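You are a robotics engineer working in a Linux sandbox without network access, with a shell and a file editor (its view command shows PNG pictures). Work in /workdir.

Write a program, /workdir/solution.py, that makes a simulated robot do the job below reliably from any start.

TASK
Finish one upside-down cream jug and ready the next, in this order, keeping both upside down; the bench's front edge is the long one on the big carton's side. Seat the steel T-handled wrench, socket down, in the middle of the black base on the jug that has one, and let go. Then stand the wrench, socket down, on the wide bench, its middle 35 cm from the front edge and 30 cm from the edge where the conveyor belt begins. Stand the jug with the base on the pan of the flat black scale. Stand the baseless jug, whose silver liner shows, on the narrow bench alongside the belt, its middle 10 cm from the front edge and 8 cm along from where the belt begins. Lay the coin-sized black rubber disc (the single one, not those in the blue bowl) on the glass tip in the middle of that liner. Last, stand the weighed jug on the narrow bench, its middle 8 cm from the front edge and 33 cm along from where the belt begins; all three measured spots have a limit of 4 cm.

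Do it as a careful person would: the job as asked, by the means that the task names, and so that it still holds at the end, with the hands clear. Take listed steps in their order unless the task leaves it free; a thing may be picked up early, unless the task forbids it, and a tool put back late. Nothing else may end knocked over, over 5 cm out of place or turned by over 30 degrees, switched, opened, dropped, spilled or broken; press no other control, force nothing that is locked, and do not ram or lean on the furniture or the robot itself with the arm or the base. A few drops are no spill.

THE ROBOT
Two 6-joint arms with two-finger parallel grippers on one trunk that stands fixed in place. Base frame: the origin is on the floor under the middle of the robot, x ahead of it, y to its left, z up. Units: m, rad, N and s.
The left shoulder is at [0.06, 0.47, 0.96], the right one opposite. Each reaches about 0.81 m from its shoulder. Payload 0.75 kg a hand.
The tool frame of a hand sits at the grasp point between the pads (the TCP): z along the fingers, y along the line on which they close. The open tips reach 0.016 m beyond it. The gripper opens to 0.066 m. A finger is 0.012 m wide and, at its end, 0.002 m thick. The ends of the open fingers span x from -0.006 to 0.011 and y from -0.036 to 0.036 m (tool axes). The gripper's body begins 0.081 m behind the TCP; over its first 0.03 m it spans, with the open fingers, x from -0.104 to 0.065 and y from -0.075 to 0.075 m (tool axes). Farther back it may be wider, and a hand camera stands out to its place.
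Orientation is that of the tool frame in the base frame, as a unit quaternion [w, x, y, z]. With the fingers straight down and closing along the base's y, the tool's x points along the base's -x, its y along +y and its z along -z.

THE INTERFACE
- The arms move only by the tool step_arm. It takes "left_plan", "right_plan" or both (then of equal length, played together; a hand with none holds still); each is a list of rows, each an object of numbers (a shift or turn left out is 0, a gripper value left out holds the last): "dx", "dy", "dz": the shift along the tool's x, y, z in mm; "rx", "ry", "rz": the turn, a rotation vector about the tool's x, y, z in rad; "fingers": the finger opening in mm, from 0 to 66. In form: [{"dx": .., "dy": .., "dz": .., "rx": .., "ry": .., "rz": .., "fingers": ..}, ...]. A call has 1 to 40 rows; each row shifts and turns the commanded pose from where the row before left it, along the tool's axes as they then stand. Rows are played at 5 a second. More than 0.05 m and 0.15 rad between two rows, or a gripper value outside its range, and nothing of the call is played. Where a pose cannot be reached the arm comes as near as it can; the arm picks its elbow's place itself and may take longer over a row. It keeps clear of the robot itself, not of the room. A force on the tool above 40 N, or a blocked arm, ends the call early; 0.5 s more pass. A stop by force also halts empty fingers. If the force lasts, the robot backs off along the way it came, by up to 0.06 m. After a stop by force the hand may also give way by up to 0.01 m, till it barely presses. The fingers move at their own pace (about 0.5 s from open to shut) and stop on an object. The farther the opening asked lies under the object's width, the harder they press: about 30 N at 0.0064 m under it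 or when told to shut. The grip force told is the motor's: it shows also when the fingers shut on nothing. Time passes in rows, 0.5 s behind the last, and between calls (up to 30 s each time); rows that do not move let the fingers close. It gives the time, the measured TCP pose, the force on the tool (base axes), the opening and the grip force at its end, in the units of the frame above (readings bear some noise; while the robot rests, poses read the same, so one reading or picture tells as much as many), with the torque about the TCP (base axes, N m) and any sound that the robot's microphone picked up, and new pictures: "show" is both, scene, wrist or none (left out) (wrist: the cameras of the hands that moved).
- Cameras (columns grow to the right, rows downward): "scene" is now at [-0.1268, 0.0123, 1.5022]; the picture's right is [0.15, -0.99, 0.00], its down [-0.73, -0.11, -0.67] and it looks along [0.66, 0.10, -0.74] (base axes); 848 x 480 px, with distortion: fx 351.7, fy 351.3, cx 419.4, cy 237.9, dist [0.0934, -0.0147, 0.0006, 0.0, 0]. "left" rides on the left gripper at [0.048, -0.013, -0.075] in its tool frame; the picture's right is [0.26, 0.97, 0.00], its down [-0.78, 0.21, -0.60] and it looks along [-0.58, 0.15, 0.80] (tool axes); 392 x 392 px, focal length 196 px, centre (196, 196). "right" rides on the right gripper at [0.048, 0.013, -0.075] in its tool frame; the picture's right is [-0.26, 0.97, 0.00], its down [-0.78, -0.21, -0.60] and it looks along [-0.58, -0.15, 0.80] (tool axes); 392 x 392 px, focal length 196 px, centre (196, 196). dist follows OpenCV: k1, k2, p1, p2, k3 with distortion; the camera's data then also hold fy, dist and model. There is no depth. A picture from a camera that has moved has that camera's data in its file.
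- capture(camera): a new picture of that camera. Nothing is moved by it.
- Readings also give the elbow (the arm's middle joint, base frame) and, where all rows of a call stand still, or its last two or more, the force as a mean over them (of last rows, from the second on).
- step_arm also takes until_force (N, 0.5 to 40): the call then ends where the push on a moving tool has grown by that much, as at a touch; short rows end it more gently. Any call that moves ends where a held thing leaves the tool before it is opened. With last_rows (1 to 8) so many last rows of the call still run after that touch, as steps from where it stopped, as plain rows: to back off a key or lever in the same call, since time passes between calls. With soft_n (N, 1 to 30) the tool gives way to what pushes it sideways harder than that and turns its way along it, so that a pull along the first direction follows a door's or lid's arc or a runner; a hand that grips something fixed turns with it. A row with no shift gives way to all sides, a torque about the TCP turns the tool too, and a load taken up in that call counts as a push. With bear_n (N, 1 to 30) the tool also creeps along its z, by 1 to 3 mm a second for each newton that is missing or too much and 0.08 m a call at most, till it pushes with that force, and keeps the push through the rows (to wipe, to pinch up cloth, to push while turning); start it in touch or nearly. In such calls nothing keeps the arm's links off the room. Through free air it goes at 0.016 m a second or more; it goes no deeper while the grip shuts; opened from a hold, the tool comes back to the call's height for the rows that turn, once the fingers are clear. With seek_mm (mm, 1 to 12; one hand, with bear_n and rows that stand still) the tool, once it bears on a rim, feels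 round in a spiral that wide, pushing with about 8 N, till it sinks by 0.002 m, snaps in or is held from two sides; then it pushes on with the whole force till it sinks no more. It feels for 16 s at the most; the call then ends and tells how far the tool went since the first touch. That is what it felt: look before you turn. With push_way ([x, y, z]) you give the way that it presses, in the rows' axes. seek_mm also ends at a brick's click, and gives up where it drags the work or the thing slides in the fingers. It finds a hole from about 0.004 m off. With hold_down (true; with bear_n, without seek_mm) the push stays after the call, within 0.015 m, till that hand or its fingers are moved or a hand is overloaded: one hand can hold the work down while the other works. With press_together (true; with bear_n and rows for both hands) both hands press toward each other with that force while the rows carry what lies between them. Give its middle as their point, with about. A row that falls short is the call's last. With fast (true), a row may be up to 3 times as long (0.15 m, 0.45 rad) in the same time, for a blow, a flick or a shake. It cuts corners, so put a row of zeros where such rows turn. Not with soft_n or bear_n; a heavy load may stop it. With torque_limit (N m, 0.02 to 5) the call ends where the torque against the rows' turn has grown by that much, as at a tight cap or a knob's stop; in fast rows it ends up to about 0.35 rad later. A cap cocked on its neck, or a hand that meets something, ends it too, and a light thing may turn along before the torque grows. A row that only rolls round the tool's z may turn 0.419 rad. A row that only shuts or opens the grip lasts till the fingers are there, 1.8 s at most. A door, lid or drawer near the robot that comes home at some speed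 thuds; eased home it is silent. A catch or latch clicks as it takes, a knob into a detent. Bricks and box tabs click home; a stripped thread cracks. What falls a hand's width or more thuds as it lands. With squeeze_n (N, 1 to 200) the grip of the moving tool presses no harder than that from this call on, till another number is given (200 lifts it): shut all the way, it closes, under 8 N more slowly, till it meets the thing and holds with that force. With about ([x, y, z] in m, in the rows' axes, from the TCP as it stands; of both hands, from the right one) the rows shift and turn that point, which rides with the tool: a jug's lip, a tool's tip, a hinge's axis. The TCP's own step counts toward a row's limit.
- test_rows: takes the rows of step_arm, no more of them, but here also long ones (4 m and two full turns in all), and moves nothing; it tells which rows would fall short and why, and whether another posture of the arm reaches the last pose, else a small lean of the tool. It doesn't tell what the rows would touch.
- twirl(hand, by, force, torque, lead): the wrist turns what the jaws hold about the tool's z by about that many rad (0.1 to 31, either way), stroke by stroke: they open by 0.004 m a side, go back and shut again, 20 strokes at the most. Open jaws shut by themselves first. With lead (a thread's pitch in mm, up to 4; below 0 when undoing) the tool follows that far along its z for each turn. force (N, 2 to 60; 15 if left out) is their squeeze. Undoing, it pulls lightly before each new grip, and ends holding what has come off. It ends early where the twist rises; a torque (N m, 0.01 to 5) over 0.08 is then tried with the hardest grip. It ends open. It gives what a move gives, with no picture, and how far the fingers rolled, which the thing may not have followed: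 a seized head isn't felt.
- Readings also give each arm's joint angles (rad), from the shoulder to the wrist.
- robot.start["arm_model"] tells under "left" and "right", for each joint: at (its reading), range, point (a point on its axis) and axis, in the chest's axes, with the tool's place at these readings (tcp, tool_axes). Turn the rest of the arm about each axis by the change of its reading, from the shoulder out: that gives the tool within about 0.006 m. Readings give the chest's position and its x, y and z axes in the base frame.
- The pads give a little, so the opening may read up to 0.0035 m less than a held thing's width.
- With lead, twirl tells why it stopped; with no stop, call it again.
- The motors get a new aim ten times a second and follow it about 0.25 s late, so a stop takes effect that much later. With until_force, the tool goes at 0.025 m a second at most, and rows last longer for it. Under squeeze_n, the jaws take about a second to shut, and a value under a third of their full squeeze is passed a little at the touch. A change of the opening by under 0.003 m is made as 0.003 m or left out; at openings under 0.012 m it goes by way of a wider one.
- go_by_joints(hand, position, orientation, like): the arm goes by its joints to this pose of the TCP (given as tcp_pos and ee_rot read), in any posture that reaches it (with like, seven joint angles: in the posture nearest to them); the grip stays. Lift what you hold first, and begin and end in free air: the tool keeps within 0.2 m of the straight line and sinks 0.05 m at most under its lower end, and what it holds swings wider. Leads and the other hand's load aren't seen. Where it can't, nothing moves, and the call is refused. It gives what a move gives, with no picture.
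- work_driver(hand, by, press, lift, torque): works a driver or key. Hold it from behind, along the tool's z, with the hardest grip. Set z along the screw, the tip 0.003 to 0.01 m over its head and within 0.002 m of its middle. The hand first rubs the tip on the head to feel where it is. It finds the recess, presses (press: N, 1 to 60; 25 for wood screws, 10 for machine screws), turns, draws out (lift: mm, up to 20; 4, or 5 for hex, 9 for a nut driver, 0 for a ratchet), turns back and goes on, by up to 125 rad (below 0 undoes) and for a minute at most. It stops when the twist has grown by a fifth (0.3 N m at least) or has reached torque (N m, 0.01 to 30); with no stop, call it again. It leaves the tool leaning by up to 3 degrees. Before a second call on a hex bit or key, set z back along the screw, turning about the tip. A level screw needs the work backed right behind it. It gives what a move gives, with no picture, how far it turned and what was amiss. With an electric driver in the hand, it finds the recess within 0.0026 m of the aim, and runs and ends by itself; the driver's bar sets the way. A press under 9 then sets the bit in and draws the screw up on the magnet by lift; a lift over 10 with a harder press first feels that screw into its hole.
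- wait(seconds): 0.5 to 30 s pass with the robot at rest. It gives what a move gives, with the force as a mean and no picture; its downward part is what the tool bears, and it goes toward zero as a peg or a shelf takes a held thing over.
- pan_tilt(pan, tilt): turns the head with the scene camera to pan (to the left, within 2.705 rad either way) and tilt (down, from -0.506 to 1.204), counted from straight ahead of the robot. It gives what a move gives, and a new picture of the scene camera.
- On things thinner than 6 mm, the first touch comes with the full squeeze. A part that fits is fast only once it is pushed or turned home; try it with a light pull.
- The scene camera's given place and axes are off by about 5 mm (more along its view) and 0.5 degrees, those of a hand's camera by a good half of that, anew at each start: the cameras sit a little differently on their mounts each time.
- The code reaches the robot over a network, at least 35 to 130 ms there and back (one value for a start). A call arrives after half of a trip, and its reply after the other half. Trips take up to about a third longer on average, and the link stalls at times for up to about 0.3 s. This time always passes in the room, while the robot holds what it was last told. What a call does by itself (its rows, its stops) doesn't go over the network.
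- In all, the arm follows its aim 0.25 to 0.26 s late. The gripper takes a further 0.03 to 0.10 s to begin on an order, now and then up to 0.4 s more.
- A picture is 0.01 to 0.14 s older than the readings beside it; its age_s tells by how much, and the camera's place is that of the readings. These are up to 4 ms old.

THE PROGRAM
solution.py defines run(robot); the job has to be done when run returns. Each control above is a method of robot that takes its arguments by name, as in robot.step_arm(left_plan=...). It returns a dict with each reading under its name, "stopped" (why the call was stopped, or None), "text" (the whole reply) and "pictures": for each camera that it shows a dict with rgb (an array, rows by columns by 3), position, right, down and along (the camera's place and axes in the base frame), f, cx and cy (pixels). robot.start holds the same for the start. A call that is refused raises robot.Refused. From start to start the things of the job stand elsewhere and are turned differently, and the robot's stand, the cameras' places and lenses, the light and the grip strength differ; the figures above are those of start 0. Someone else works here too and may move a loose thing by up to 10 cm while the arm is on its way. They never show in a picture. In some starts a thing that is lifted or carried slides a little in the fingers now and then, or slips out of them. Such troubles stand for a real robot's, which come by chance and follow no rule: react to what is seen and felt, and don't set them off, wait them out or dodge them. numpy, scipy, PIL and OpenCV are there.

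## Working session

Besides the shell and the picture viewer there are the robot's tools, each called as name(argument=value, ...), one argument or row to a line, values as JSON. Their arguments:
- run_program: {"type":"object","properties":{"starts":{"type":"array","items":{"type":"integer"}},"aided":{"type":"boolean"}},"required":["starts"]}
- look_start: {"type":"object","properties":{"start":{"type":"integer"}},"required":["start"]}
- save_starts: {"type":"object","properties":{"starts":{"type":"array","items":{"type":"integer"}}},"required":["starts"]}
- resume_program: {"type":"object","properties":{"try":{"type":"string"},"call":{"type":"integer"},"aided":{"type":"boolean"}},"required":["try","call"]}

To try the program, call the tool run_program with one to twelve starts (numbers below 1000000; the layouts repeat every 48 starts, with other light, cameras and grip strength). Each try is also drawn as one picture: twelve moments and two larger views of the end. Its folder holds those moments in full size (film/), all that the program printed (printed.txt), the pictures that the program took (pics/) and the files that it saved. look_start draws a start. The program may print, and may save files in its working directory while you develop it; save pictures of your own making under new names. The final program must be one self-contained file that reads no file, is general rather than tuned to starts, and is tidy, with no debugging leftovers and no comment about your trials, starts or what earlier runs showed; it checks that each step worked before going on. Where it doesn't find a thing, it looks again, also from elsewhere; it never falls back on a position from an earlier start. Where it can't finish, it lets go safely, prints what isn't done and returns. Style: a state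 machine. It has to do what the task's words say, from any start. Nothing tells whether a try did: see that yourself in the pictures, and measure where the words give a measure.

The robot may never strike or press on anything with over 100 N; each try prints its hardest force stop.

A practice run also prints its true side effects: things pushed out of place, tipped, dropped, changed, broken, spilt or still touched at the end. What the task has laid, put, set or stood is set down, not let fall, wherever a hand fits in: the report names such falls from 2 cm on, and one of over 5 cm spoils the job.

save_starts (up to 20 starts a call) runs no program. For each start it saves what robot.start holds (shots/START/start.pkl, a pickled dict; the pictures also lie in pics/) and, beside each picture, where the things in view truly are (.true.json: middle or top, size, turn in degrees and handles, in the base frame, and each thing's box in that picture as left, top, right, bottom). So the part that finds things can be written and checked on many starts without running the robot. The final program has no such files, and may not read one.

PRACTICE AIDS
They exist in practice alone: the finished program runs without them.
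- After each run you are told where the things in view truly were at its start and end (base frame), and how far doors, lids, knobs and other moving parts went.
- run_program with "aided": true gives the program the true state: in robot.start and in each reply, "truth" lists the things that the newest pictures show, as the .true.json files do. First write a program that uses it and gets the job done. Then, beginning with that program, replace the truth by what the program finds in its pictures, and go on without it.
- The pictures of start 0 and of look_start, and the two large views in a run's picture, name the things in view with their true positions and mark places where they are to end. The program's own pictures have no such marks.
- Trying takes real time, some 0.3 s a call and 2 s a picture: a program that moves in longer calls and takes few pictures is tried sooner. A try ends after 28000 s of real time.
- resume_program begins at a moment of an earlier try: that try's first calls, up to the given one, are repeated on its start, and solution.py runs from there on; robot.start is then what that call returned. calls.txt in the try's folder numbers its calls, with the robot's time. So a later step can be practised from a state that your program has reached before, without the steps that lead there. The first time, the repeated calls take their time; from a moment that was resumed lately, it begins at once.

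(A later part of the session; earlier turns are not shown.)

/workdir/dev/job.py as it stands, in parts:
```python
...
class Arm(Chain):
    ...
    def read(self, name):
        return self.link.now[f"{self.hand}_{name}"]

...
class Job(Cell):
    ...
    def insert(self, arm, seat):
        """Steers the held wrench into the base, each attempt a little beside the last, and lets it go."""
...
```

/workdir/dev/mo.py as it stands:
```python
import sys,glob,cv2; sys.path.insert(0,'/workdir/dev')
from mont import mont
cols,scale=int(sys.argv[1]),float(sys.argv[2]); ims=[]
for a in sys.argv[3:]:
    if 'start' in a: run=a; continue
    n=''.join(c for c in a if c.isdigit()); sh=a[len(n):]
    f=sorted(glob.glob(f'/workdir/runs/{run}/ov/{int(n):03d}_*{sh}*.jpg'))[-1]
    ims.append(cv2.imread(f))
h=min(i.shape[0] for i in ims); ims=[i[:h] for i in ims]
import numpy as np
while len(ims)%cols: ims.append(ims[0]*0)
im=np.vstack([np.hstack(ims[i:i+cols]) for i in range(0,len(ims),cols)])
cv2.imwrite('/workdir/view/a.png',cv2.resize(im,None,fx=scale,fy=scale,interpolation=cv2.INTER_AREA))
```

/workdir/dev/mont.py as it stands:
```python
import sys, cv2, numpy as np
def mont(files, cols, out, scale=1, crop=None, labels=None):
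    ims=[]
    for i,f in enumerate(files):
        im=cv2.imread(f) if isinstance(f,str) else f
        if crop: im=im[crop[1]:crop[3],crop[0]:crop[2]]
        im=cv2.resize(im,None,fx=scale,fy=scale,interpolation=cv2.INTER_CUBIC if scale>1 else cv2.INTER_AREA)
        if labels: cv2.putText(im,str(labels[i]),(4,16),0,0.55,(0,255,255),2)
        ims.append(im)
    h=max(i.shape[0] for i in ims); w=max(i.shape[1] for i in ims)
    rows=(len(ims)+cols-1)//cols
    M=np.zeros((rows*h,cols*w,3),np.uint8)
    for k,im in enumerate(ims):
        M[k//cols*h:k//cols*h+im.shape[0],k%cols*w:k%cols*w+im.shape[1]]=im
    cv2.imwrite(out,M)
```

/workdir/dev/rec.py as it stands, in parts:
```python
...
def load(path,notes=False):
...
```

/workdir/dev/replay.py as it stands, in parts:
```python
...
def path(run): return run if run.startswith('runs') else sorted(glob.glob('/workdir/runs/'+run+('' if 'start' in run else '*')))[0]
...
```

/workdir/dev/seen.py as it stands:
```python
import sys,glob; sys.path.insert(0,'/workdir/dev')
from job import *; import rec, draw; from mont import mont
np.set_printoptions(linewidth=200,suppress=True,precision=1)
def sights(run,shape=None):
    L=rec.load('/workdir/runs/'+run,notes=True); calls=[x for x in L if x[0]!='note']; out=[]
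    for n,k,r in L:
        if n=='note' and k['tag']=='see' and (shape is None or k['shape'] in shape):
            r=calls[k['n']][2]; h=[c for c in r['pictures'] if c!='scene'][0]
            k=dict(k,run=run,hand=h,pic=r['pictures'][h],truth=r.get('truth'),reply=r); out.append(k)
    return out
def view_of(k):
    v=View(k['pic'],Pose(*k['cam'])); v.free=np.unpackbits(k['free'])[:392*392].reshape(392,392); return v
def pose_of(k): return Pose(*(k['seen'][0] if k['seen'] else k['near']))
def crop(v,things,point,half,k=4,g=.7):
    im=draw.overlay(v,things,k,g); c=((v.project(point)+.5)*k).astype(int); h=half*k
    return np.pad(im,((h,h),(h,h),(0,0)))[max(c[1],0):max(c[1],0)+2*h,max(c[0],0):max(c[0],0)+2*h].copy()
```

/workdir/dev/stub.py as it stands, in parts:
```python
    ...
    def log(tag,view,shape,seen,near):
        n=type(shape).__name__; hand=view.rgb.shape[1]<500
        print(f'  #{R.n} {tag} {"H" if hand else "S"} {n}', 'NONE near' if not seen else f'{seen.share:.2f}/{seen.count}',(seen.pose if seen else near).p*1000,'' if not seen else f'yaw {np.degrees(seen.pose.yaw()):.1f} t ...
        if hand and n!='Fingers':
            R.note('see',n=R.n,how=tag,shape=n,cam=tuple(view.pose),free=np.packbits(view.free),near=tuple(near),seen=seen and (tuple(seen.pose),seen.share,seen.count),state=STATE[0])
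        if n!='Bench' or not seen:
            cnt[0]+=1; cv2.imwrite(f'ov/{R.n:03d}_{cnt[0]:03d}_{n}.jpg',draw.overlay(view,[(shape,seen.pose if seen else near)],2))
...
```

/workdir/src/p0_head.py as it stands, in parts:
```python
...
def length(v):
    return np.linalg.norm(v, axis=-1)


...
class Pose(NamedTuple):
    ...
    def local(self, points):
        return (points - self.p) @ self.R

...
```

```bash
cd /workdir && grep -v ' S \|by_joints' runs/039_start50/out.txt | sed 's/socket w.*rubber/rubber/' | cut -c1-170 | awk '/ lay_disc/{f=1} f' | head -64
```

```text
#194 lay_disc t=392.9 rubber t [ 430. -210.  724.] y-90 t0 z0.72
  #194-194 is_seated False true [  -7.  -183.9 -223. ] t0 dyaw -29.0 cpu 0.0
  #195-195 choose right z [0.11, 0.42, -0.9] p [ 436.  -217.5  737.8] q [ 27.1  35.3 111.3  48.1  21.1 -91.2] dyaw -15 q [ 48.4  30.1  68.8   2.2  56.8 -12.4] cpu 0.1
  #197 find H Disc 1.00/42 [ 421.  -206.9  713.8] yaw -0.2 tilt [0.4 0.1] d [-9.7 -2.5 -6.1]
  #199 find H Disc 0.97/74 [ 423.1 -206.1  716.4] yaw -0.2 tilt [1.1 0.4] d [2.2 0.8 2.7]
  #201 find H Disc 0.98/84 [ 423.8 -207.7  716. ] yaw -0.2 tilt [0.2 0.3] d [ 0.2 -0.3  0. ]
  #206 find H Disc 0.99/94 [ 424.7 -207.9  717. ] yaw -0.2 tilt [-0.7  0.7] d [0.7 0.  1. ]
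  #200-206 straddle_disc [-1.2 -0.3 -0.7] cpu 0.2
  #195-207 take w 22.8 off [-10.9  10.   -3. ] skew [-1.6 -1.3 -0.1] held-nominal [-0.1 -0.8  0.1] cpu 0.4
  #209 held H Disc 0.88/71 [ 426.4 -206.2  746.3] yaw 0.1 tilt [-0.6 -0.3] d [ 0.   0.8 -1.2]
  #208-209 check_load w 22.8 rubber t [ 431. -209.  753.] y-93 t0 z0.749 cpu 0.1
  #210 STOP stretch 0.485 the right arm was stopped: stopped in row 32 (right hand): the held thing left the tool; the commanded pose is now the measured one
Trouble while laying the disc on the glass tip: the right arm was stopped: stopped in row 32 (right hand): the held thing left the tool; the commanded pose is now the mea
#210 let_go t=423.3 
#210 lay_disc t=423.3 rubber t [515. -29. 729.] y-65 t147 z0.716
  #210-210 is_seated False true [  78.    -2.9 -218. ] t147 dyaw -4.0 cpu 0.0
  #216 find H Disc NONE near [ 566.1 -250.3  717. ] 
  #218 find H Disc NONE near [546.7 -70.2 717. ] 
  #220 find H Disc NONE near [ 545.5 -430.2  717. ] 
  #223 find H Disc NONE near [606.7 148.3 714.6] 
  #225 find H Disc NONE near [657.4 368.1 714.6] 
Trouble while laying the disc on the glass tip: the disc is not to be found.
#225 let_go t=452.8 
#228 lay_disc t=457.6 socket w [691. 359. 756.] y-70 t0 z0.72; based va [ 603. -149.  859.] y78 t0 z0.738; baseless [461. -33. 841.] y-16 t0 z0.72
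  #229 find H BaselessJug NONE near [439.  -23.5 714.7] 
  #233 find H BaselessJug 0.72/126 [450.3 -18.4 720. ] yaw -22.8 tilt [ 0.7 -2.8] d [8.5 1.1 2.7]
  #233 rest H Disc 0.31/21 [440.5 -16.7 946.1] yaw -18.8 tilt [-6.5 25.3] d [7.3 5.9 4.9]
  #228-233 is_seated False true ? cpu 5.3
  #239 find H Disc NONE near [ 570.4 -250.2  718. ] 
  #241 find H Disc NONE near [551.  -70.2 718. ] 
  #243 find H Disc NONE near [ 549.8 -430.2  718. ] 
  #246 find H Disc NONE near [606.7 148.3 714.6] 
  #248 find H Disc NONE near [657.4 368.1 714.6] 
Trouble while laying the disc on the glass tip: the disc is not to be found.
#248 let_go t=503.1 
#251 lay_disc t=507.9 socket w [691. 359. 756.] y-70 t0 z0.72; based va [ 603. -149.  859.] y78 t0 z0.738; baseless [461. -33. 841.] y-16 t0 z0.72
  #252 find H BaselessJug NONE near [438.9 -23.8 714.7] 
  #256 find H BaselessJug 0.78/126 [432.9 -34.3 716. ] yaw -16.2 tilt [-1.6  0.4] d [ 0.3 -5.4 -2.1]
  #256 rest H Disc 0.37/25 [431.7 -23.7 944.9] yaw -18.3 tilt [-19.6  17.4] d [-2.8  1.8  5. ]
  #251-256 is_seated False true ? cpu 5.5
  #262 find H Disc NONE near [ 571.3 -253.   716.6] 
  #264 find H Disc NONE near [551.9 -72.9 716.6] 
  #266 find H Disc NONE near [ 550.7 -432.9  716.6] 
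  #269 find H Disc NONE near [606.7 148.3 714.6] 
  #271 find H Disc NONE near [657.4 368.1 714.6] 
Trouble while laying the disc on the glass tip: the disc is not to be found.
#271 let_go t=553.8 
#274 lay_disc t=558.6 socket w [691. 359. 756.] y-70 t0 z0.72; based va [ 603. -149.  859.] y78 t0 z0.738; baseless [461. -33. 841.] y-16 t0 z0.72
  #275 find H BaselessJug NONE near [439.1 -23.7 714.7] 
  #279 find H BaselessJug 0.74/129 [452.5 -12.  722.7] yaw -23.3 tilt [ 1.8 -3. ] d [5.1 5.  5.5]
  #279 rest H Disc 0.32/22 [448.3 -15.4 945.4] yaw -17.9 tilt [-2.5 25. ] d [13.7  7.   2.9]
  #274-279 is_seated False true ? cpu 3.4
  #285 find H Disc NONE near [ 572.1 -250.6  719.3] 
  #287 find H Disc NONE near [552.7 -70.6 719.3] 
  #289 find H Disc NONE near [ 551.5 -430.6  719.3] 
  #292 find H Disc NONE near [606.7 148.3 714.6] 
  #294 find H Disc NONE near [657.4 368.1 714.6] 
Trouble while laying the disc on the glass tip: the disc is not to be found.
#294 let_go t=601.4 
#297 lay_disc t=606.5 socket w [691. 359. 756.] y-70 t0 z0.72; based va [ 603. -149.  859.] y78 t0 z0.738; baseless [461. -33. 841.] y-16 t0 z0.72
  #298 find H BaselessJug NONE near [438.8 -23.5 714.7] 
  #302 find H BaselessJug 0.69/120 [433.1 -34.8 717. ] yaw -22.9 tilt [-2.1  0.3] d [-1.3 -3.  -2.5]
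  #302 rest H Disc 0.31/20 [423.1 -23.6 945.1] yaw -16.1 tilt [ -6.8 -24.2] d [-12.3  -0.9   3.8]
  #297-302 is_seated False true ? cpu 3.7
```

```bash
cd /workdir && cat > /tmp/slips.py <<'E'
import sys,glob,os; sys.path.insert(0,'/workdir/dev')
import rec, numpy as np, pickle
for d in sorted(glob.glob('/workdir/runs/03[2-9]*')+glob.glob('/workdir/runs/0[4-9]*')):
    if not os.path.exists(d+'/out.txt') or 'left the tool' not in open(d+'/out.txt').read(): continue
    f=open(d+'/log.pkl','rb'); n=-1; prev=None; tg=0
    while True:
        try: nm,k,r=pickle.load(f)
        except EOFError: break
        if nm=='note': continue
        n+=1
        for h in ('left','right'):
            if h+'_plan' in k and k[h+'_plan'][0].get('fingers')==0: tg=r['clock']; pg=r[h+'_tcp_pos']
        if r.get('stopped') and 'left the tool' in r['stopped']:
            h='left' if 'left_plan' in k else 'right'
            print(d[-12:],n,r['stopped'][:18],len(k[h+'_plan']),'t since grip %.1f'%(r['clock']-tg),'from',prev[h+'_tcp_pos'],'to',r[h+'_tcp_pos'],'w',prev[h+'_gripper_width'],r[h+'_gripper_width'],r[h+'_grip_force'])
            if len(sys.argv)>1: print('   ',[l for l in r['text'].split('\n') if 'sound' in l or 'thud' in l])
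        prev=r
E
./py /tmp/slips.py 1; grep -v ' S \|by_joints' runs/039_start67/out.txt | sed 's/socket w.*rubber/rubber/' | cut -c1-170 | awk '/ lay_disc/{f=1} f' | grep -B6 -A4 STOP
```

```text
/036_start14 140 stopped in row 6 ( 6 t since grip 0.0 from [0.5329, -0.1608, 1.0076] to [0.5344, -0.1612, 1.01] w 0.0434 0.0 26.1
    []
/036_start19 270 stopped in row 14  15 t since grip 14.5 from [0.4064, -0.1138, 1.1124] to [0.4363, -0.0305, 1.01] w 0.0227 0.0 9.0
    []
/037_start19 58 stopped in row 12  34 t since grip 10.3 from [0.5425, -0.1448, 1.0228] to [0.5357, -0.1518, 1.0247] w 0.023 0.0 26.2
    []
/038_start21 191 stopped in row 12  32 t since grip 6.7 from [0.3941, -0.2071, 0.7711] to [0.3808, -0.221, 0.9081] w 0.0231 0.0 9.9
    ['heard: thud']
/039_start50 210 stopped in row 32  33 t since grip 10.3 from [0.4263, -0.206, 0.7654] to [0.3831, -0.1164, 1.1113] w 0.0228 0.0009 0.0
    ['heard: thud, thud']
/039_start54 113 stopped in row 7 ( 8 t since grip 2.5 from [0.3381, -0.1386, 0.9813] to [0.3387, -0.1395, 1.0259] w 0.0237 0.0 25.9
    []
/039_start61 107 stopped in row 13  26 t since grip 9.6 from [0.6252, 0.2773, 0.8083] to [0.6221, 0.2939, 0.8659] w 0.0076 0.0 17.4
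    []
/039_start62 23 stopped in row 8 ( 40 t since grip 7.6 from [0.3941, -0.2898, 0.811] to [0.3892, -0.2917, 0.8908] w 0.0069 0.0 25.6
    []
/039_start62 225 stopped in row 6 ( 34 t since grip 9.1 from [0.5561, -0.2333, 1.0208] to [0.552, -0.2375, 1.0295] w 0.0239 0.0 26.0
    []
/039_start66 113 stopped in row 7 ( 7 t since grip 2.8 from [0.3413, -0.1793, 0.9806] to [0.3396, -0.1798, 1.0276] w 0.0235 0.0 25.7
    []
/039_start67 217 stopped in row 6 ( 29 t since grip 5.5 from [0.4307, -0.2095, 0.7679] to [0.4226, -0.214, 0.8519] w 0.0231 0.0 21.9
    []
  #208 find H Disc 1.00/83 [ 430.3 -209.9  721.1] yaw 0.4 tilt [0.3 0.2] d [1.1 0.3 0.3]
  #213 find H Disc 0.99/95 [ 432.1 -209.8  721.3] yaw 0.4 tilt [-0.6 -0.3] d [1.5 0.4 0.3]
  #207-213 straddle_disc [-0.5  0.8 -0.3] cpu 0.2
  #202-214 take w 23.1 off [14.2  1.8  1.4] skew [-1.6  0.7  0.7] held-nominal [-0.1 -0.3  0.7] cpu 0.4
  #216 held H Disc 0.83/65 [ 430.3 -210.5  750.5] yaw 0.4 tilt [-0.2  0.2] d [-0. -0. -0.]
  #215-216 check_load w 23.1 rubber t [ 428. -210.  753.] y-92 t2 z0.748 cpu 0.1
  #217 STOP stretch 0.384 the right arm was stopped: stopped in row 6 (right hand): the held thing left the tool; the commanded pose is now the measured one
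Trouble while laying the disc on the glass tip: the right arm was stopped: stopped in row 6 (right hand): the held thing left the tool; the commanded pose is now the meas
#217 let_go t=472.3 
#220 lay_disc t=477.3 rubber t [ 443. -211.  724.] y-75 t0 z0.72
  #220-220 is_seated False true [   2.7 -175.  -223. ] t0 dyaw 4.0 cpu 0.0
```

View /workdir/runs/039_start50/film.png

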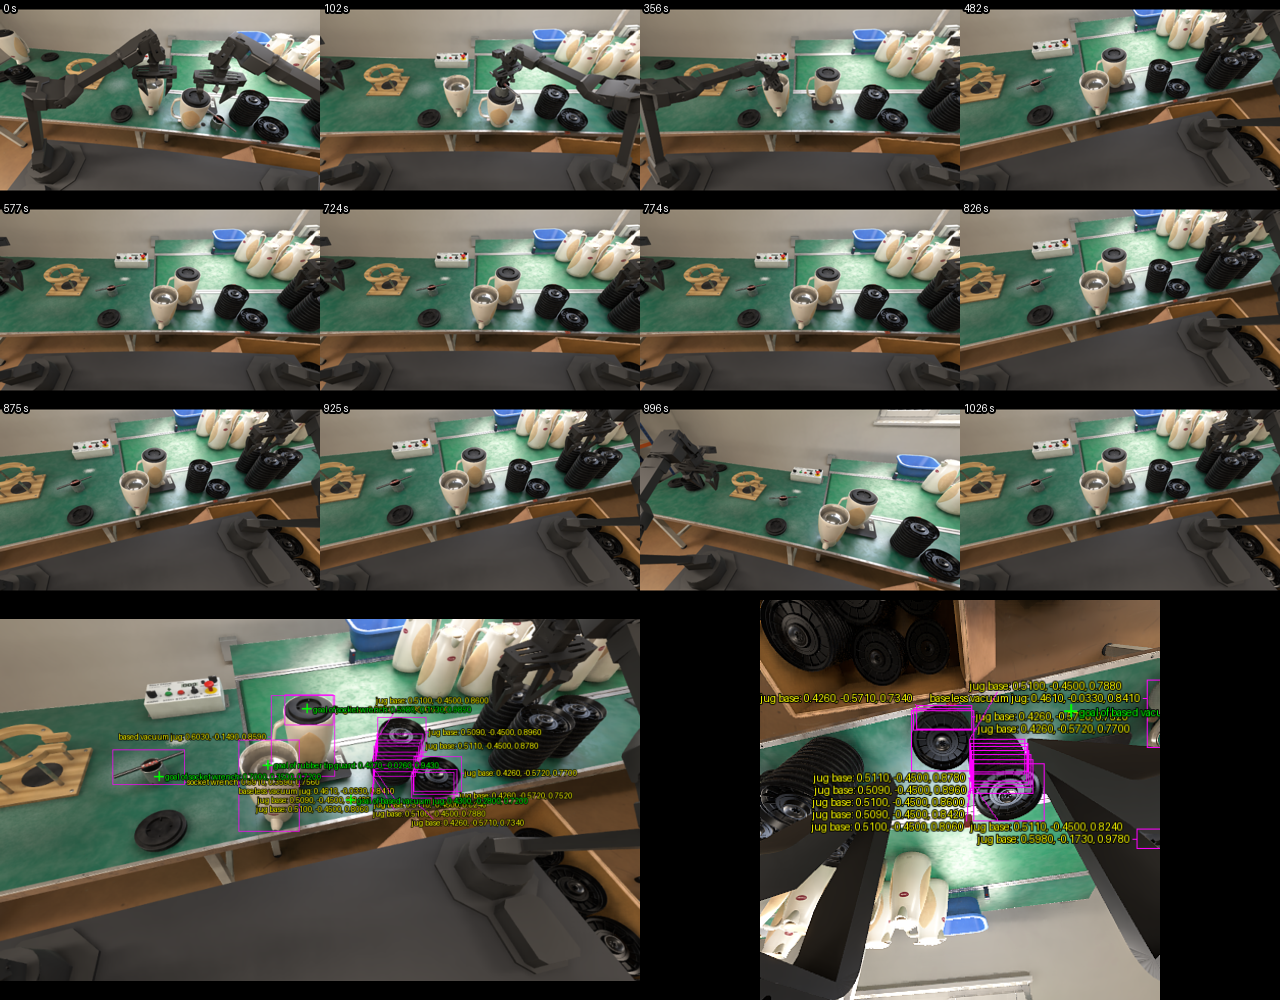

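```bash
cd /workdir && cat > /tmp/dh.py <<'E'
import sys,glob,os; sys.path.insert(0,'/workdir/dev')
from replay import *
import io,contextlib,pickle
from seen import *
for d in sorted(glob.glob('/workdir/runs/03[5-9]*')+glob.glob('/workdir/runs/0[4-9]*')):
    run=os.path.basename(d); T=open(d+'/out.txt').read().split('\n')
    import re
    S=[k for k in sights(run,['Disc']) if k['how']=='held']
    if not S: continue
    strad=[l.split('straddle_disc')[1].split('cpu')[0] for l in T if 'straddle_disc' in l]
    out=[]; last=-99
    for k in S:
        cam=Pose(*k['cam']); p=cam.local(pose_of(k).p)*1000
        if k['n']-last>12: p0=p; out.append(f"| #{k['n']} w{k['reply'][k['hand']+'_gripper_width']*1000:.1f} g{k['reply'][k['hand']+'_grip_force']:.1f}")
        else: out.append('%.1f'%length(p-p0))
        last=k['n']
    print(run[-11:],strad[0],' '.join(out),'SLIP' if any('disc' in l and 'left the tool' in l for l in T) else '')
E
./py /tmp/dh.py; ./py dev/mo.py 3 0.6 039_start50 206Disc 209Disc 039_start67 213Disc 216Disc 039_start49 $(grep 'held H Disc' runs/039_start49/out.txt | head -1 | sed 's/ *#\([0-9]*\).*/\1/')Disc 039_start74 $(grep 'held H Disc' runs/039_start74/out.txt | head -1 | sed 's/ *#\([0-9]*\).*/\1/')Disc
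```

```text
035_start13  [0.6 0.8 0.5]  | #173 w24.0 g3.6 0.2 0.7 1.0 1.7 
035_start18  [ 1.1 -0.7  0.3]  | #235 w23.4 g4.2 0.5 0.5 0.5 0.5 | #260 w23.4 g4.5 | #291 w23.4 g3.9 
035_start26  [-0.5 -0.1  0.2]  | #181 w22.6 g4.9 0.2 0.2 0.2 3.8 
035_start3  [-0.9  1.1 -0. ]  | #176 w23.1 g5.5 0.1 0.1 0.5 0.5 0.5 1.9 
035_start7  [-2.  -1.4 -0.3]  | #215 w23.8 g3.8 0.7 1.1 1.6 4.1 
035_start9  [0.9 1.7 0.5]  | #174 w22.6 g5.6 0.1 0.1 1.6 1.6 1.6 | #216 w22.3 g5.0 2.1 2.1 | #250 w22.9 g5.4 0.3 0.3 0.8 | #277 w22.9 g4.8 2.3 4.2 2.4 | #323 w23.8 g5.2 0.2 0.2 1.8 2.4 2.4 | #356 w23.7 g4.6 
036_start11  [0.2 1.6 0.1]  | #204 w23.9 g4.4 0.2 0.2 0.2 0.4 
036_start14  [ 0.2 -2.1  0.6]  | #223 w23.0 g5.1 0.4 0.4 0.4 0.4 0.4 0.4 
036_start16  [ 0.4 -0.2 -0.5]  | #172 w23.7 g4.7 0.4 0.7 0.7 0.7 
036_start17  [-1.1 -1.2 -0.2]  | #166 w25.2 g2.9 0.6 0.6 0.7 0.7 
036_start19  [-0.1  1.3  0.7]  | #267 w22.7 g5.0 1.3 SLIP
036_start8  [-1.2  1.3 -0.7]  | #185 w23.2 g4.0 0.2 1.4 0.6 1.2 1.2 
037_start19  [0.5 2.3 0.8]  | #19 w23.8 g5.0 0.7 0.7 0.7 
038_start20  [-2.3 -1.6 -0.6]  | #580 w24.1 g2.8 0.1 0.1 0.6 0.6 
038_start21  [-2.9  2.5  0.1]  | #190 w23.1 g4.8 | #225 w23.8 g4.3 1.3 1.3 1.8 1.8 SLIP
038_start22  [ 0.5 -0.9  0.9]  | #211 w24.1 g3.5 0.1 0.1 0.1 
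038_start23  [ 0.6 -0.4 -1.1]  | #180 w23.8 g2.9 0.3 0.3 0.6 0.6 
038_start24  [-0.8  0.9  0.8]  | #210 w23.7 g3.9 0.3 0.3 0.6 
038_start25  [-1.  -0.9  0.2]  | #193 w24.2 g3.2 0.1 0.1 0.9 0.9 
038_start27  [ 1.1 -0.3 -0.6]  | #206 w24.1 g2.8 0.2 0.2 0.2 0.2 
038_start28  [-1.2 -0.  -0.1]  | #191 w24.1 g3.8 0.6 0.6 0.6 
038_start29  [-1.2 -2.   0.1]  | #188 w23.5 g4.3 0.8 1.4 1.4 1.4 1.4 2.1 
039_start49  [-0.4  0.7  0.5]  | #200 w22.8 g5.6 0.4 0.4 0.4 | #223 w22.8 g6.3 
039_start50  [-1.2 -0.3 -0.7]  | #209 w22.8 g5.4 SLIP
039_start54  [-1.6 -2.1 -0.9]  | #212 w23.7 g3.9 1.1 1.1 2.5 2.5 2.5 
039_start56  [0.7 1.4 0. ]  | #202 w24.1 g3.0 0.2 0.2 0.2 | #223 w24.1 g4.0 
039_start58  [ 1.3 -0.9 -0.7]  | #188 w23.5 g5.2 4.4 4.2 4.2 
039_start60  [-0.5 -0.1  0.3]  | #212 w23.0 g5.1 0.5 0.5 0.5 
039_start62  [-2.4 -0.1  0.2]  | #187 w23.2 g4.2 0.2 0.2 0.2 
039_start66  [-0.7 -0.7  0.1]  | #200 w23.5 g4.2 0.2 0.2 0.2 
039_start67  [-0.5  0.8 -0.3]  | #216 w23.1 g5.2 | #241 w24.1 g4.5 0.1 0.1 0.2 SLIP
039_start68  [-0.2 -0.5 -0. ]  | #251 w23.5 g4.0 0.3 0.3 0.3 
039_start74  [-0.6  0.  -0.2]  | #162 w23.7 g5.0 0.1 0.1 0.3 
```

View /workdir/view/a.png

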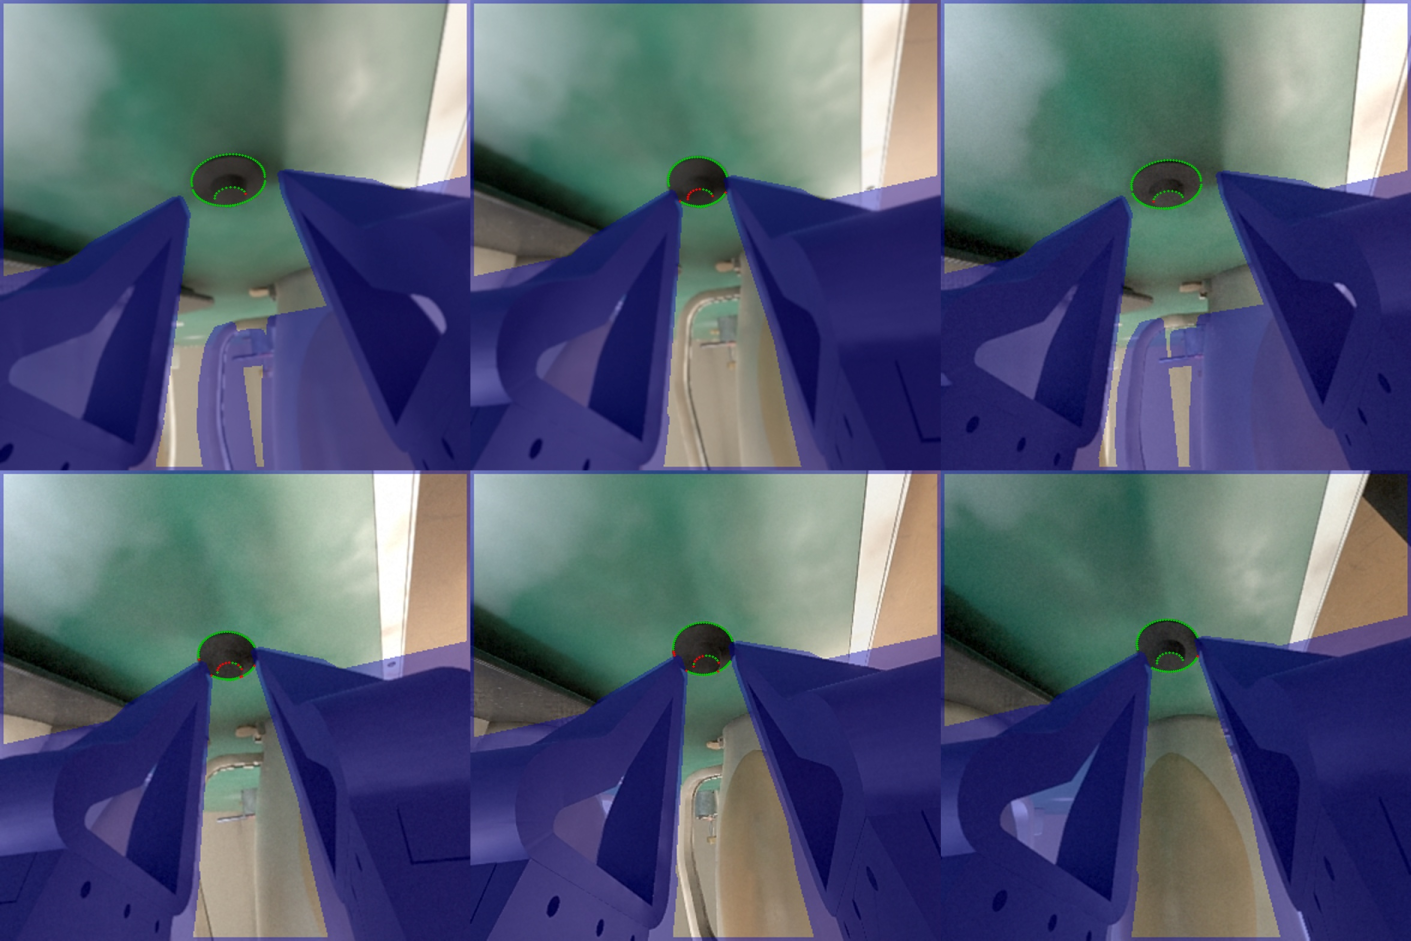

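```bash
cd /workdir && for b in src_bak_*; do echo == $b; grep -h -A5 'def disc_holds' $b/*.py; done; ls dev; ls runs | awk -F_ '{print $1}' | uniq | tr '\n' ' '; grep -l -i 'knob' dev/*.py
```

```text
== src_bak_0340
def disc_holds():
    """Lightly by its knob, for the rubber gives."""
    for yaw, lean in grid(np.arange(24) * np.pi / 12, [0.0, 0.1, 0.2, 0.3, 0.45, 0.6, 0.75]):
        yield Hold(pinch(0.004 * UP, yaw, lean), 0.042, (0.005, 0.031), 4 * lean ** 2, 5.0)


== src_bak_0430
def disc_holds():
    """Lightly across its rim, for the rubber gives, with the tips' lower corners beside its middle."""
    for yaw, lean in grid(np.arange(24) * np.pi / 12, [0.1, 0.2, 0.3, 0.45, 0.6]):
        yield Hold(pinch(np.zeros(3), yaw, lean, 0.008), 0.042, (0.019, 0.031), 12 * (lean - 0.22) ** 2, 5.0)


== src_bak_0600
def disc_holds():
    """Lightly across its rim, for the rubber gives, with the tips' lower corners beside its middle."""
    for yaw, lean in grid(np.arange(24) * np.pi / 12, [0.1, 0.2, 0.3, 0.45, 0.6]):
        yield Hold(pinch(np.zeros(3), yaw, lean, 0.008), 0.042, (0.019, 0.031), 12 * (lean - 0.22) ** 2, 5.0)


== src_bak_0730
def disc_holds():
    """Lightly across its rim, for the rubber gives, with the tips' lower corners beside its middle."""
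    for yaw, lean in grid(np.arange(24) * np.pi / 12, [0.1, 0.2, 0.3, 0.45, 0.6]):
        yield Hold(pinch(np.zeros(3), yaw, lean, 0.008), 0.042, (0.019, 0.031), 12 * (lean - 0.22) ** 2, 5.0)


== src_bak_0840
def disc_holds():
    """Lightly across its rim, for the rubber gives, with the tips' lower corners beside its middle."""
    for yaw, lean in grid(np.arange(24) * np.pi / 12, [0.1, 0.2, 0.3, 0.45, 0.6]):
        yield Hold(pinch(np.zeros(3), yaw, lean, 0.008), 0.042, (0.019, 0.031), 12 * (lean - 0.22) ** 2, 5.0, 0.24)


== src_bak_1100
def disc_holds():
    """Lightly across its rim, for the rubber gives, with the tips' lower corners beside its middle."""
    for yaw, lean in grid(np.arange(24) * np.pi / 12, [0.1, 0.2, 0.3, 0.45, 0.6]):
        yield Hold(pinch(np.zeros(3), yaw, lean, 0.008), 0.042, (0.019, 0.031), 12 * (lean - 0.22) ** 2, 5.0, 0.24)


__pycache__
arm.py
base.py
bundle.py
bundle2.py
cal1.py
cal2.py
data.py
dims.npy
draw.py
ed.py
ex.py
exp_disc.py
exp_knob.py
exp_nudge.py
exp_resume.py
exp_step.py
fing.py
fing2.py
fing3.pkl
fing3.py
fl.py
fr.py
fric.py
fric2.py
gshape.py
hv.py
hyst.py
job.py
kp.py
lg.py
mo.py
mont.py
moves.py
mv.py
ov.py
pairs.py
plan.py
rec.py
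rect.py
replay.py
seen.py
show.py
state.pkl
state.py
stiff.py
stub.py
sum.sh
t_bench.py
t_bl.py
t_bl2.py
t_bl3.py
t_bl4.py
t_disc.py
t_disc2.py
t_disc3.py
t_disc4.py
t_disc5.py
t_disc6.py
t_held.py
t_hold.py
t_mask.py
t_over.py
t_rect.py
t_scene.py
t_yaw.py
vis.py
viz.py
003 004 005 006 007 008 009 010 011 012 013 014 015 016 017 018 019 020 021 022 023 024 025 026 027 028 029 030 031 032 033 034 035 036 037 038 039 dev/job.py
dev/t_disc5.py
```

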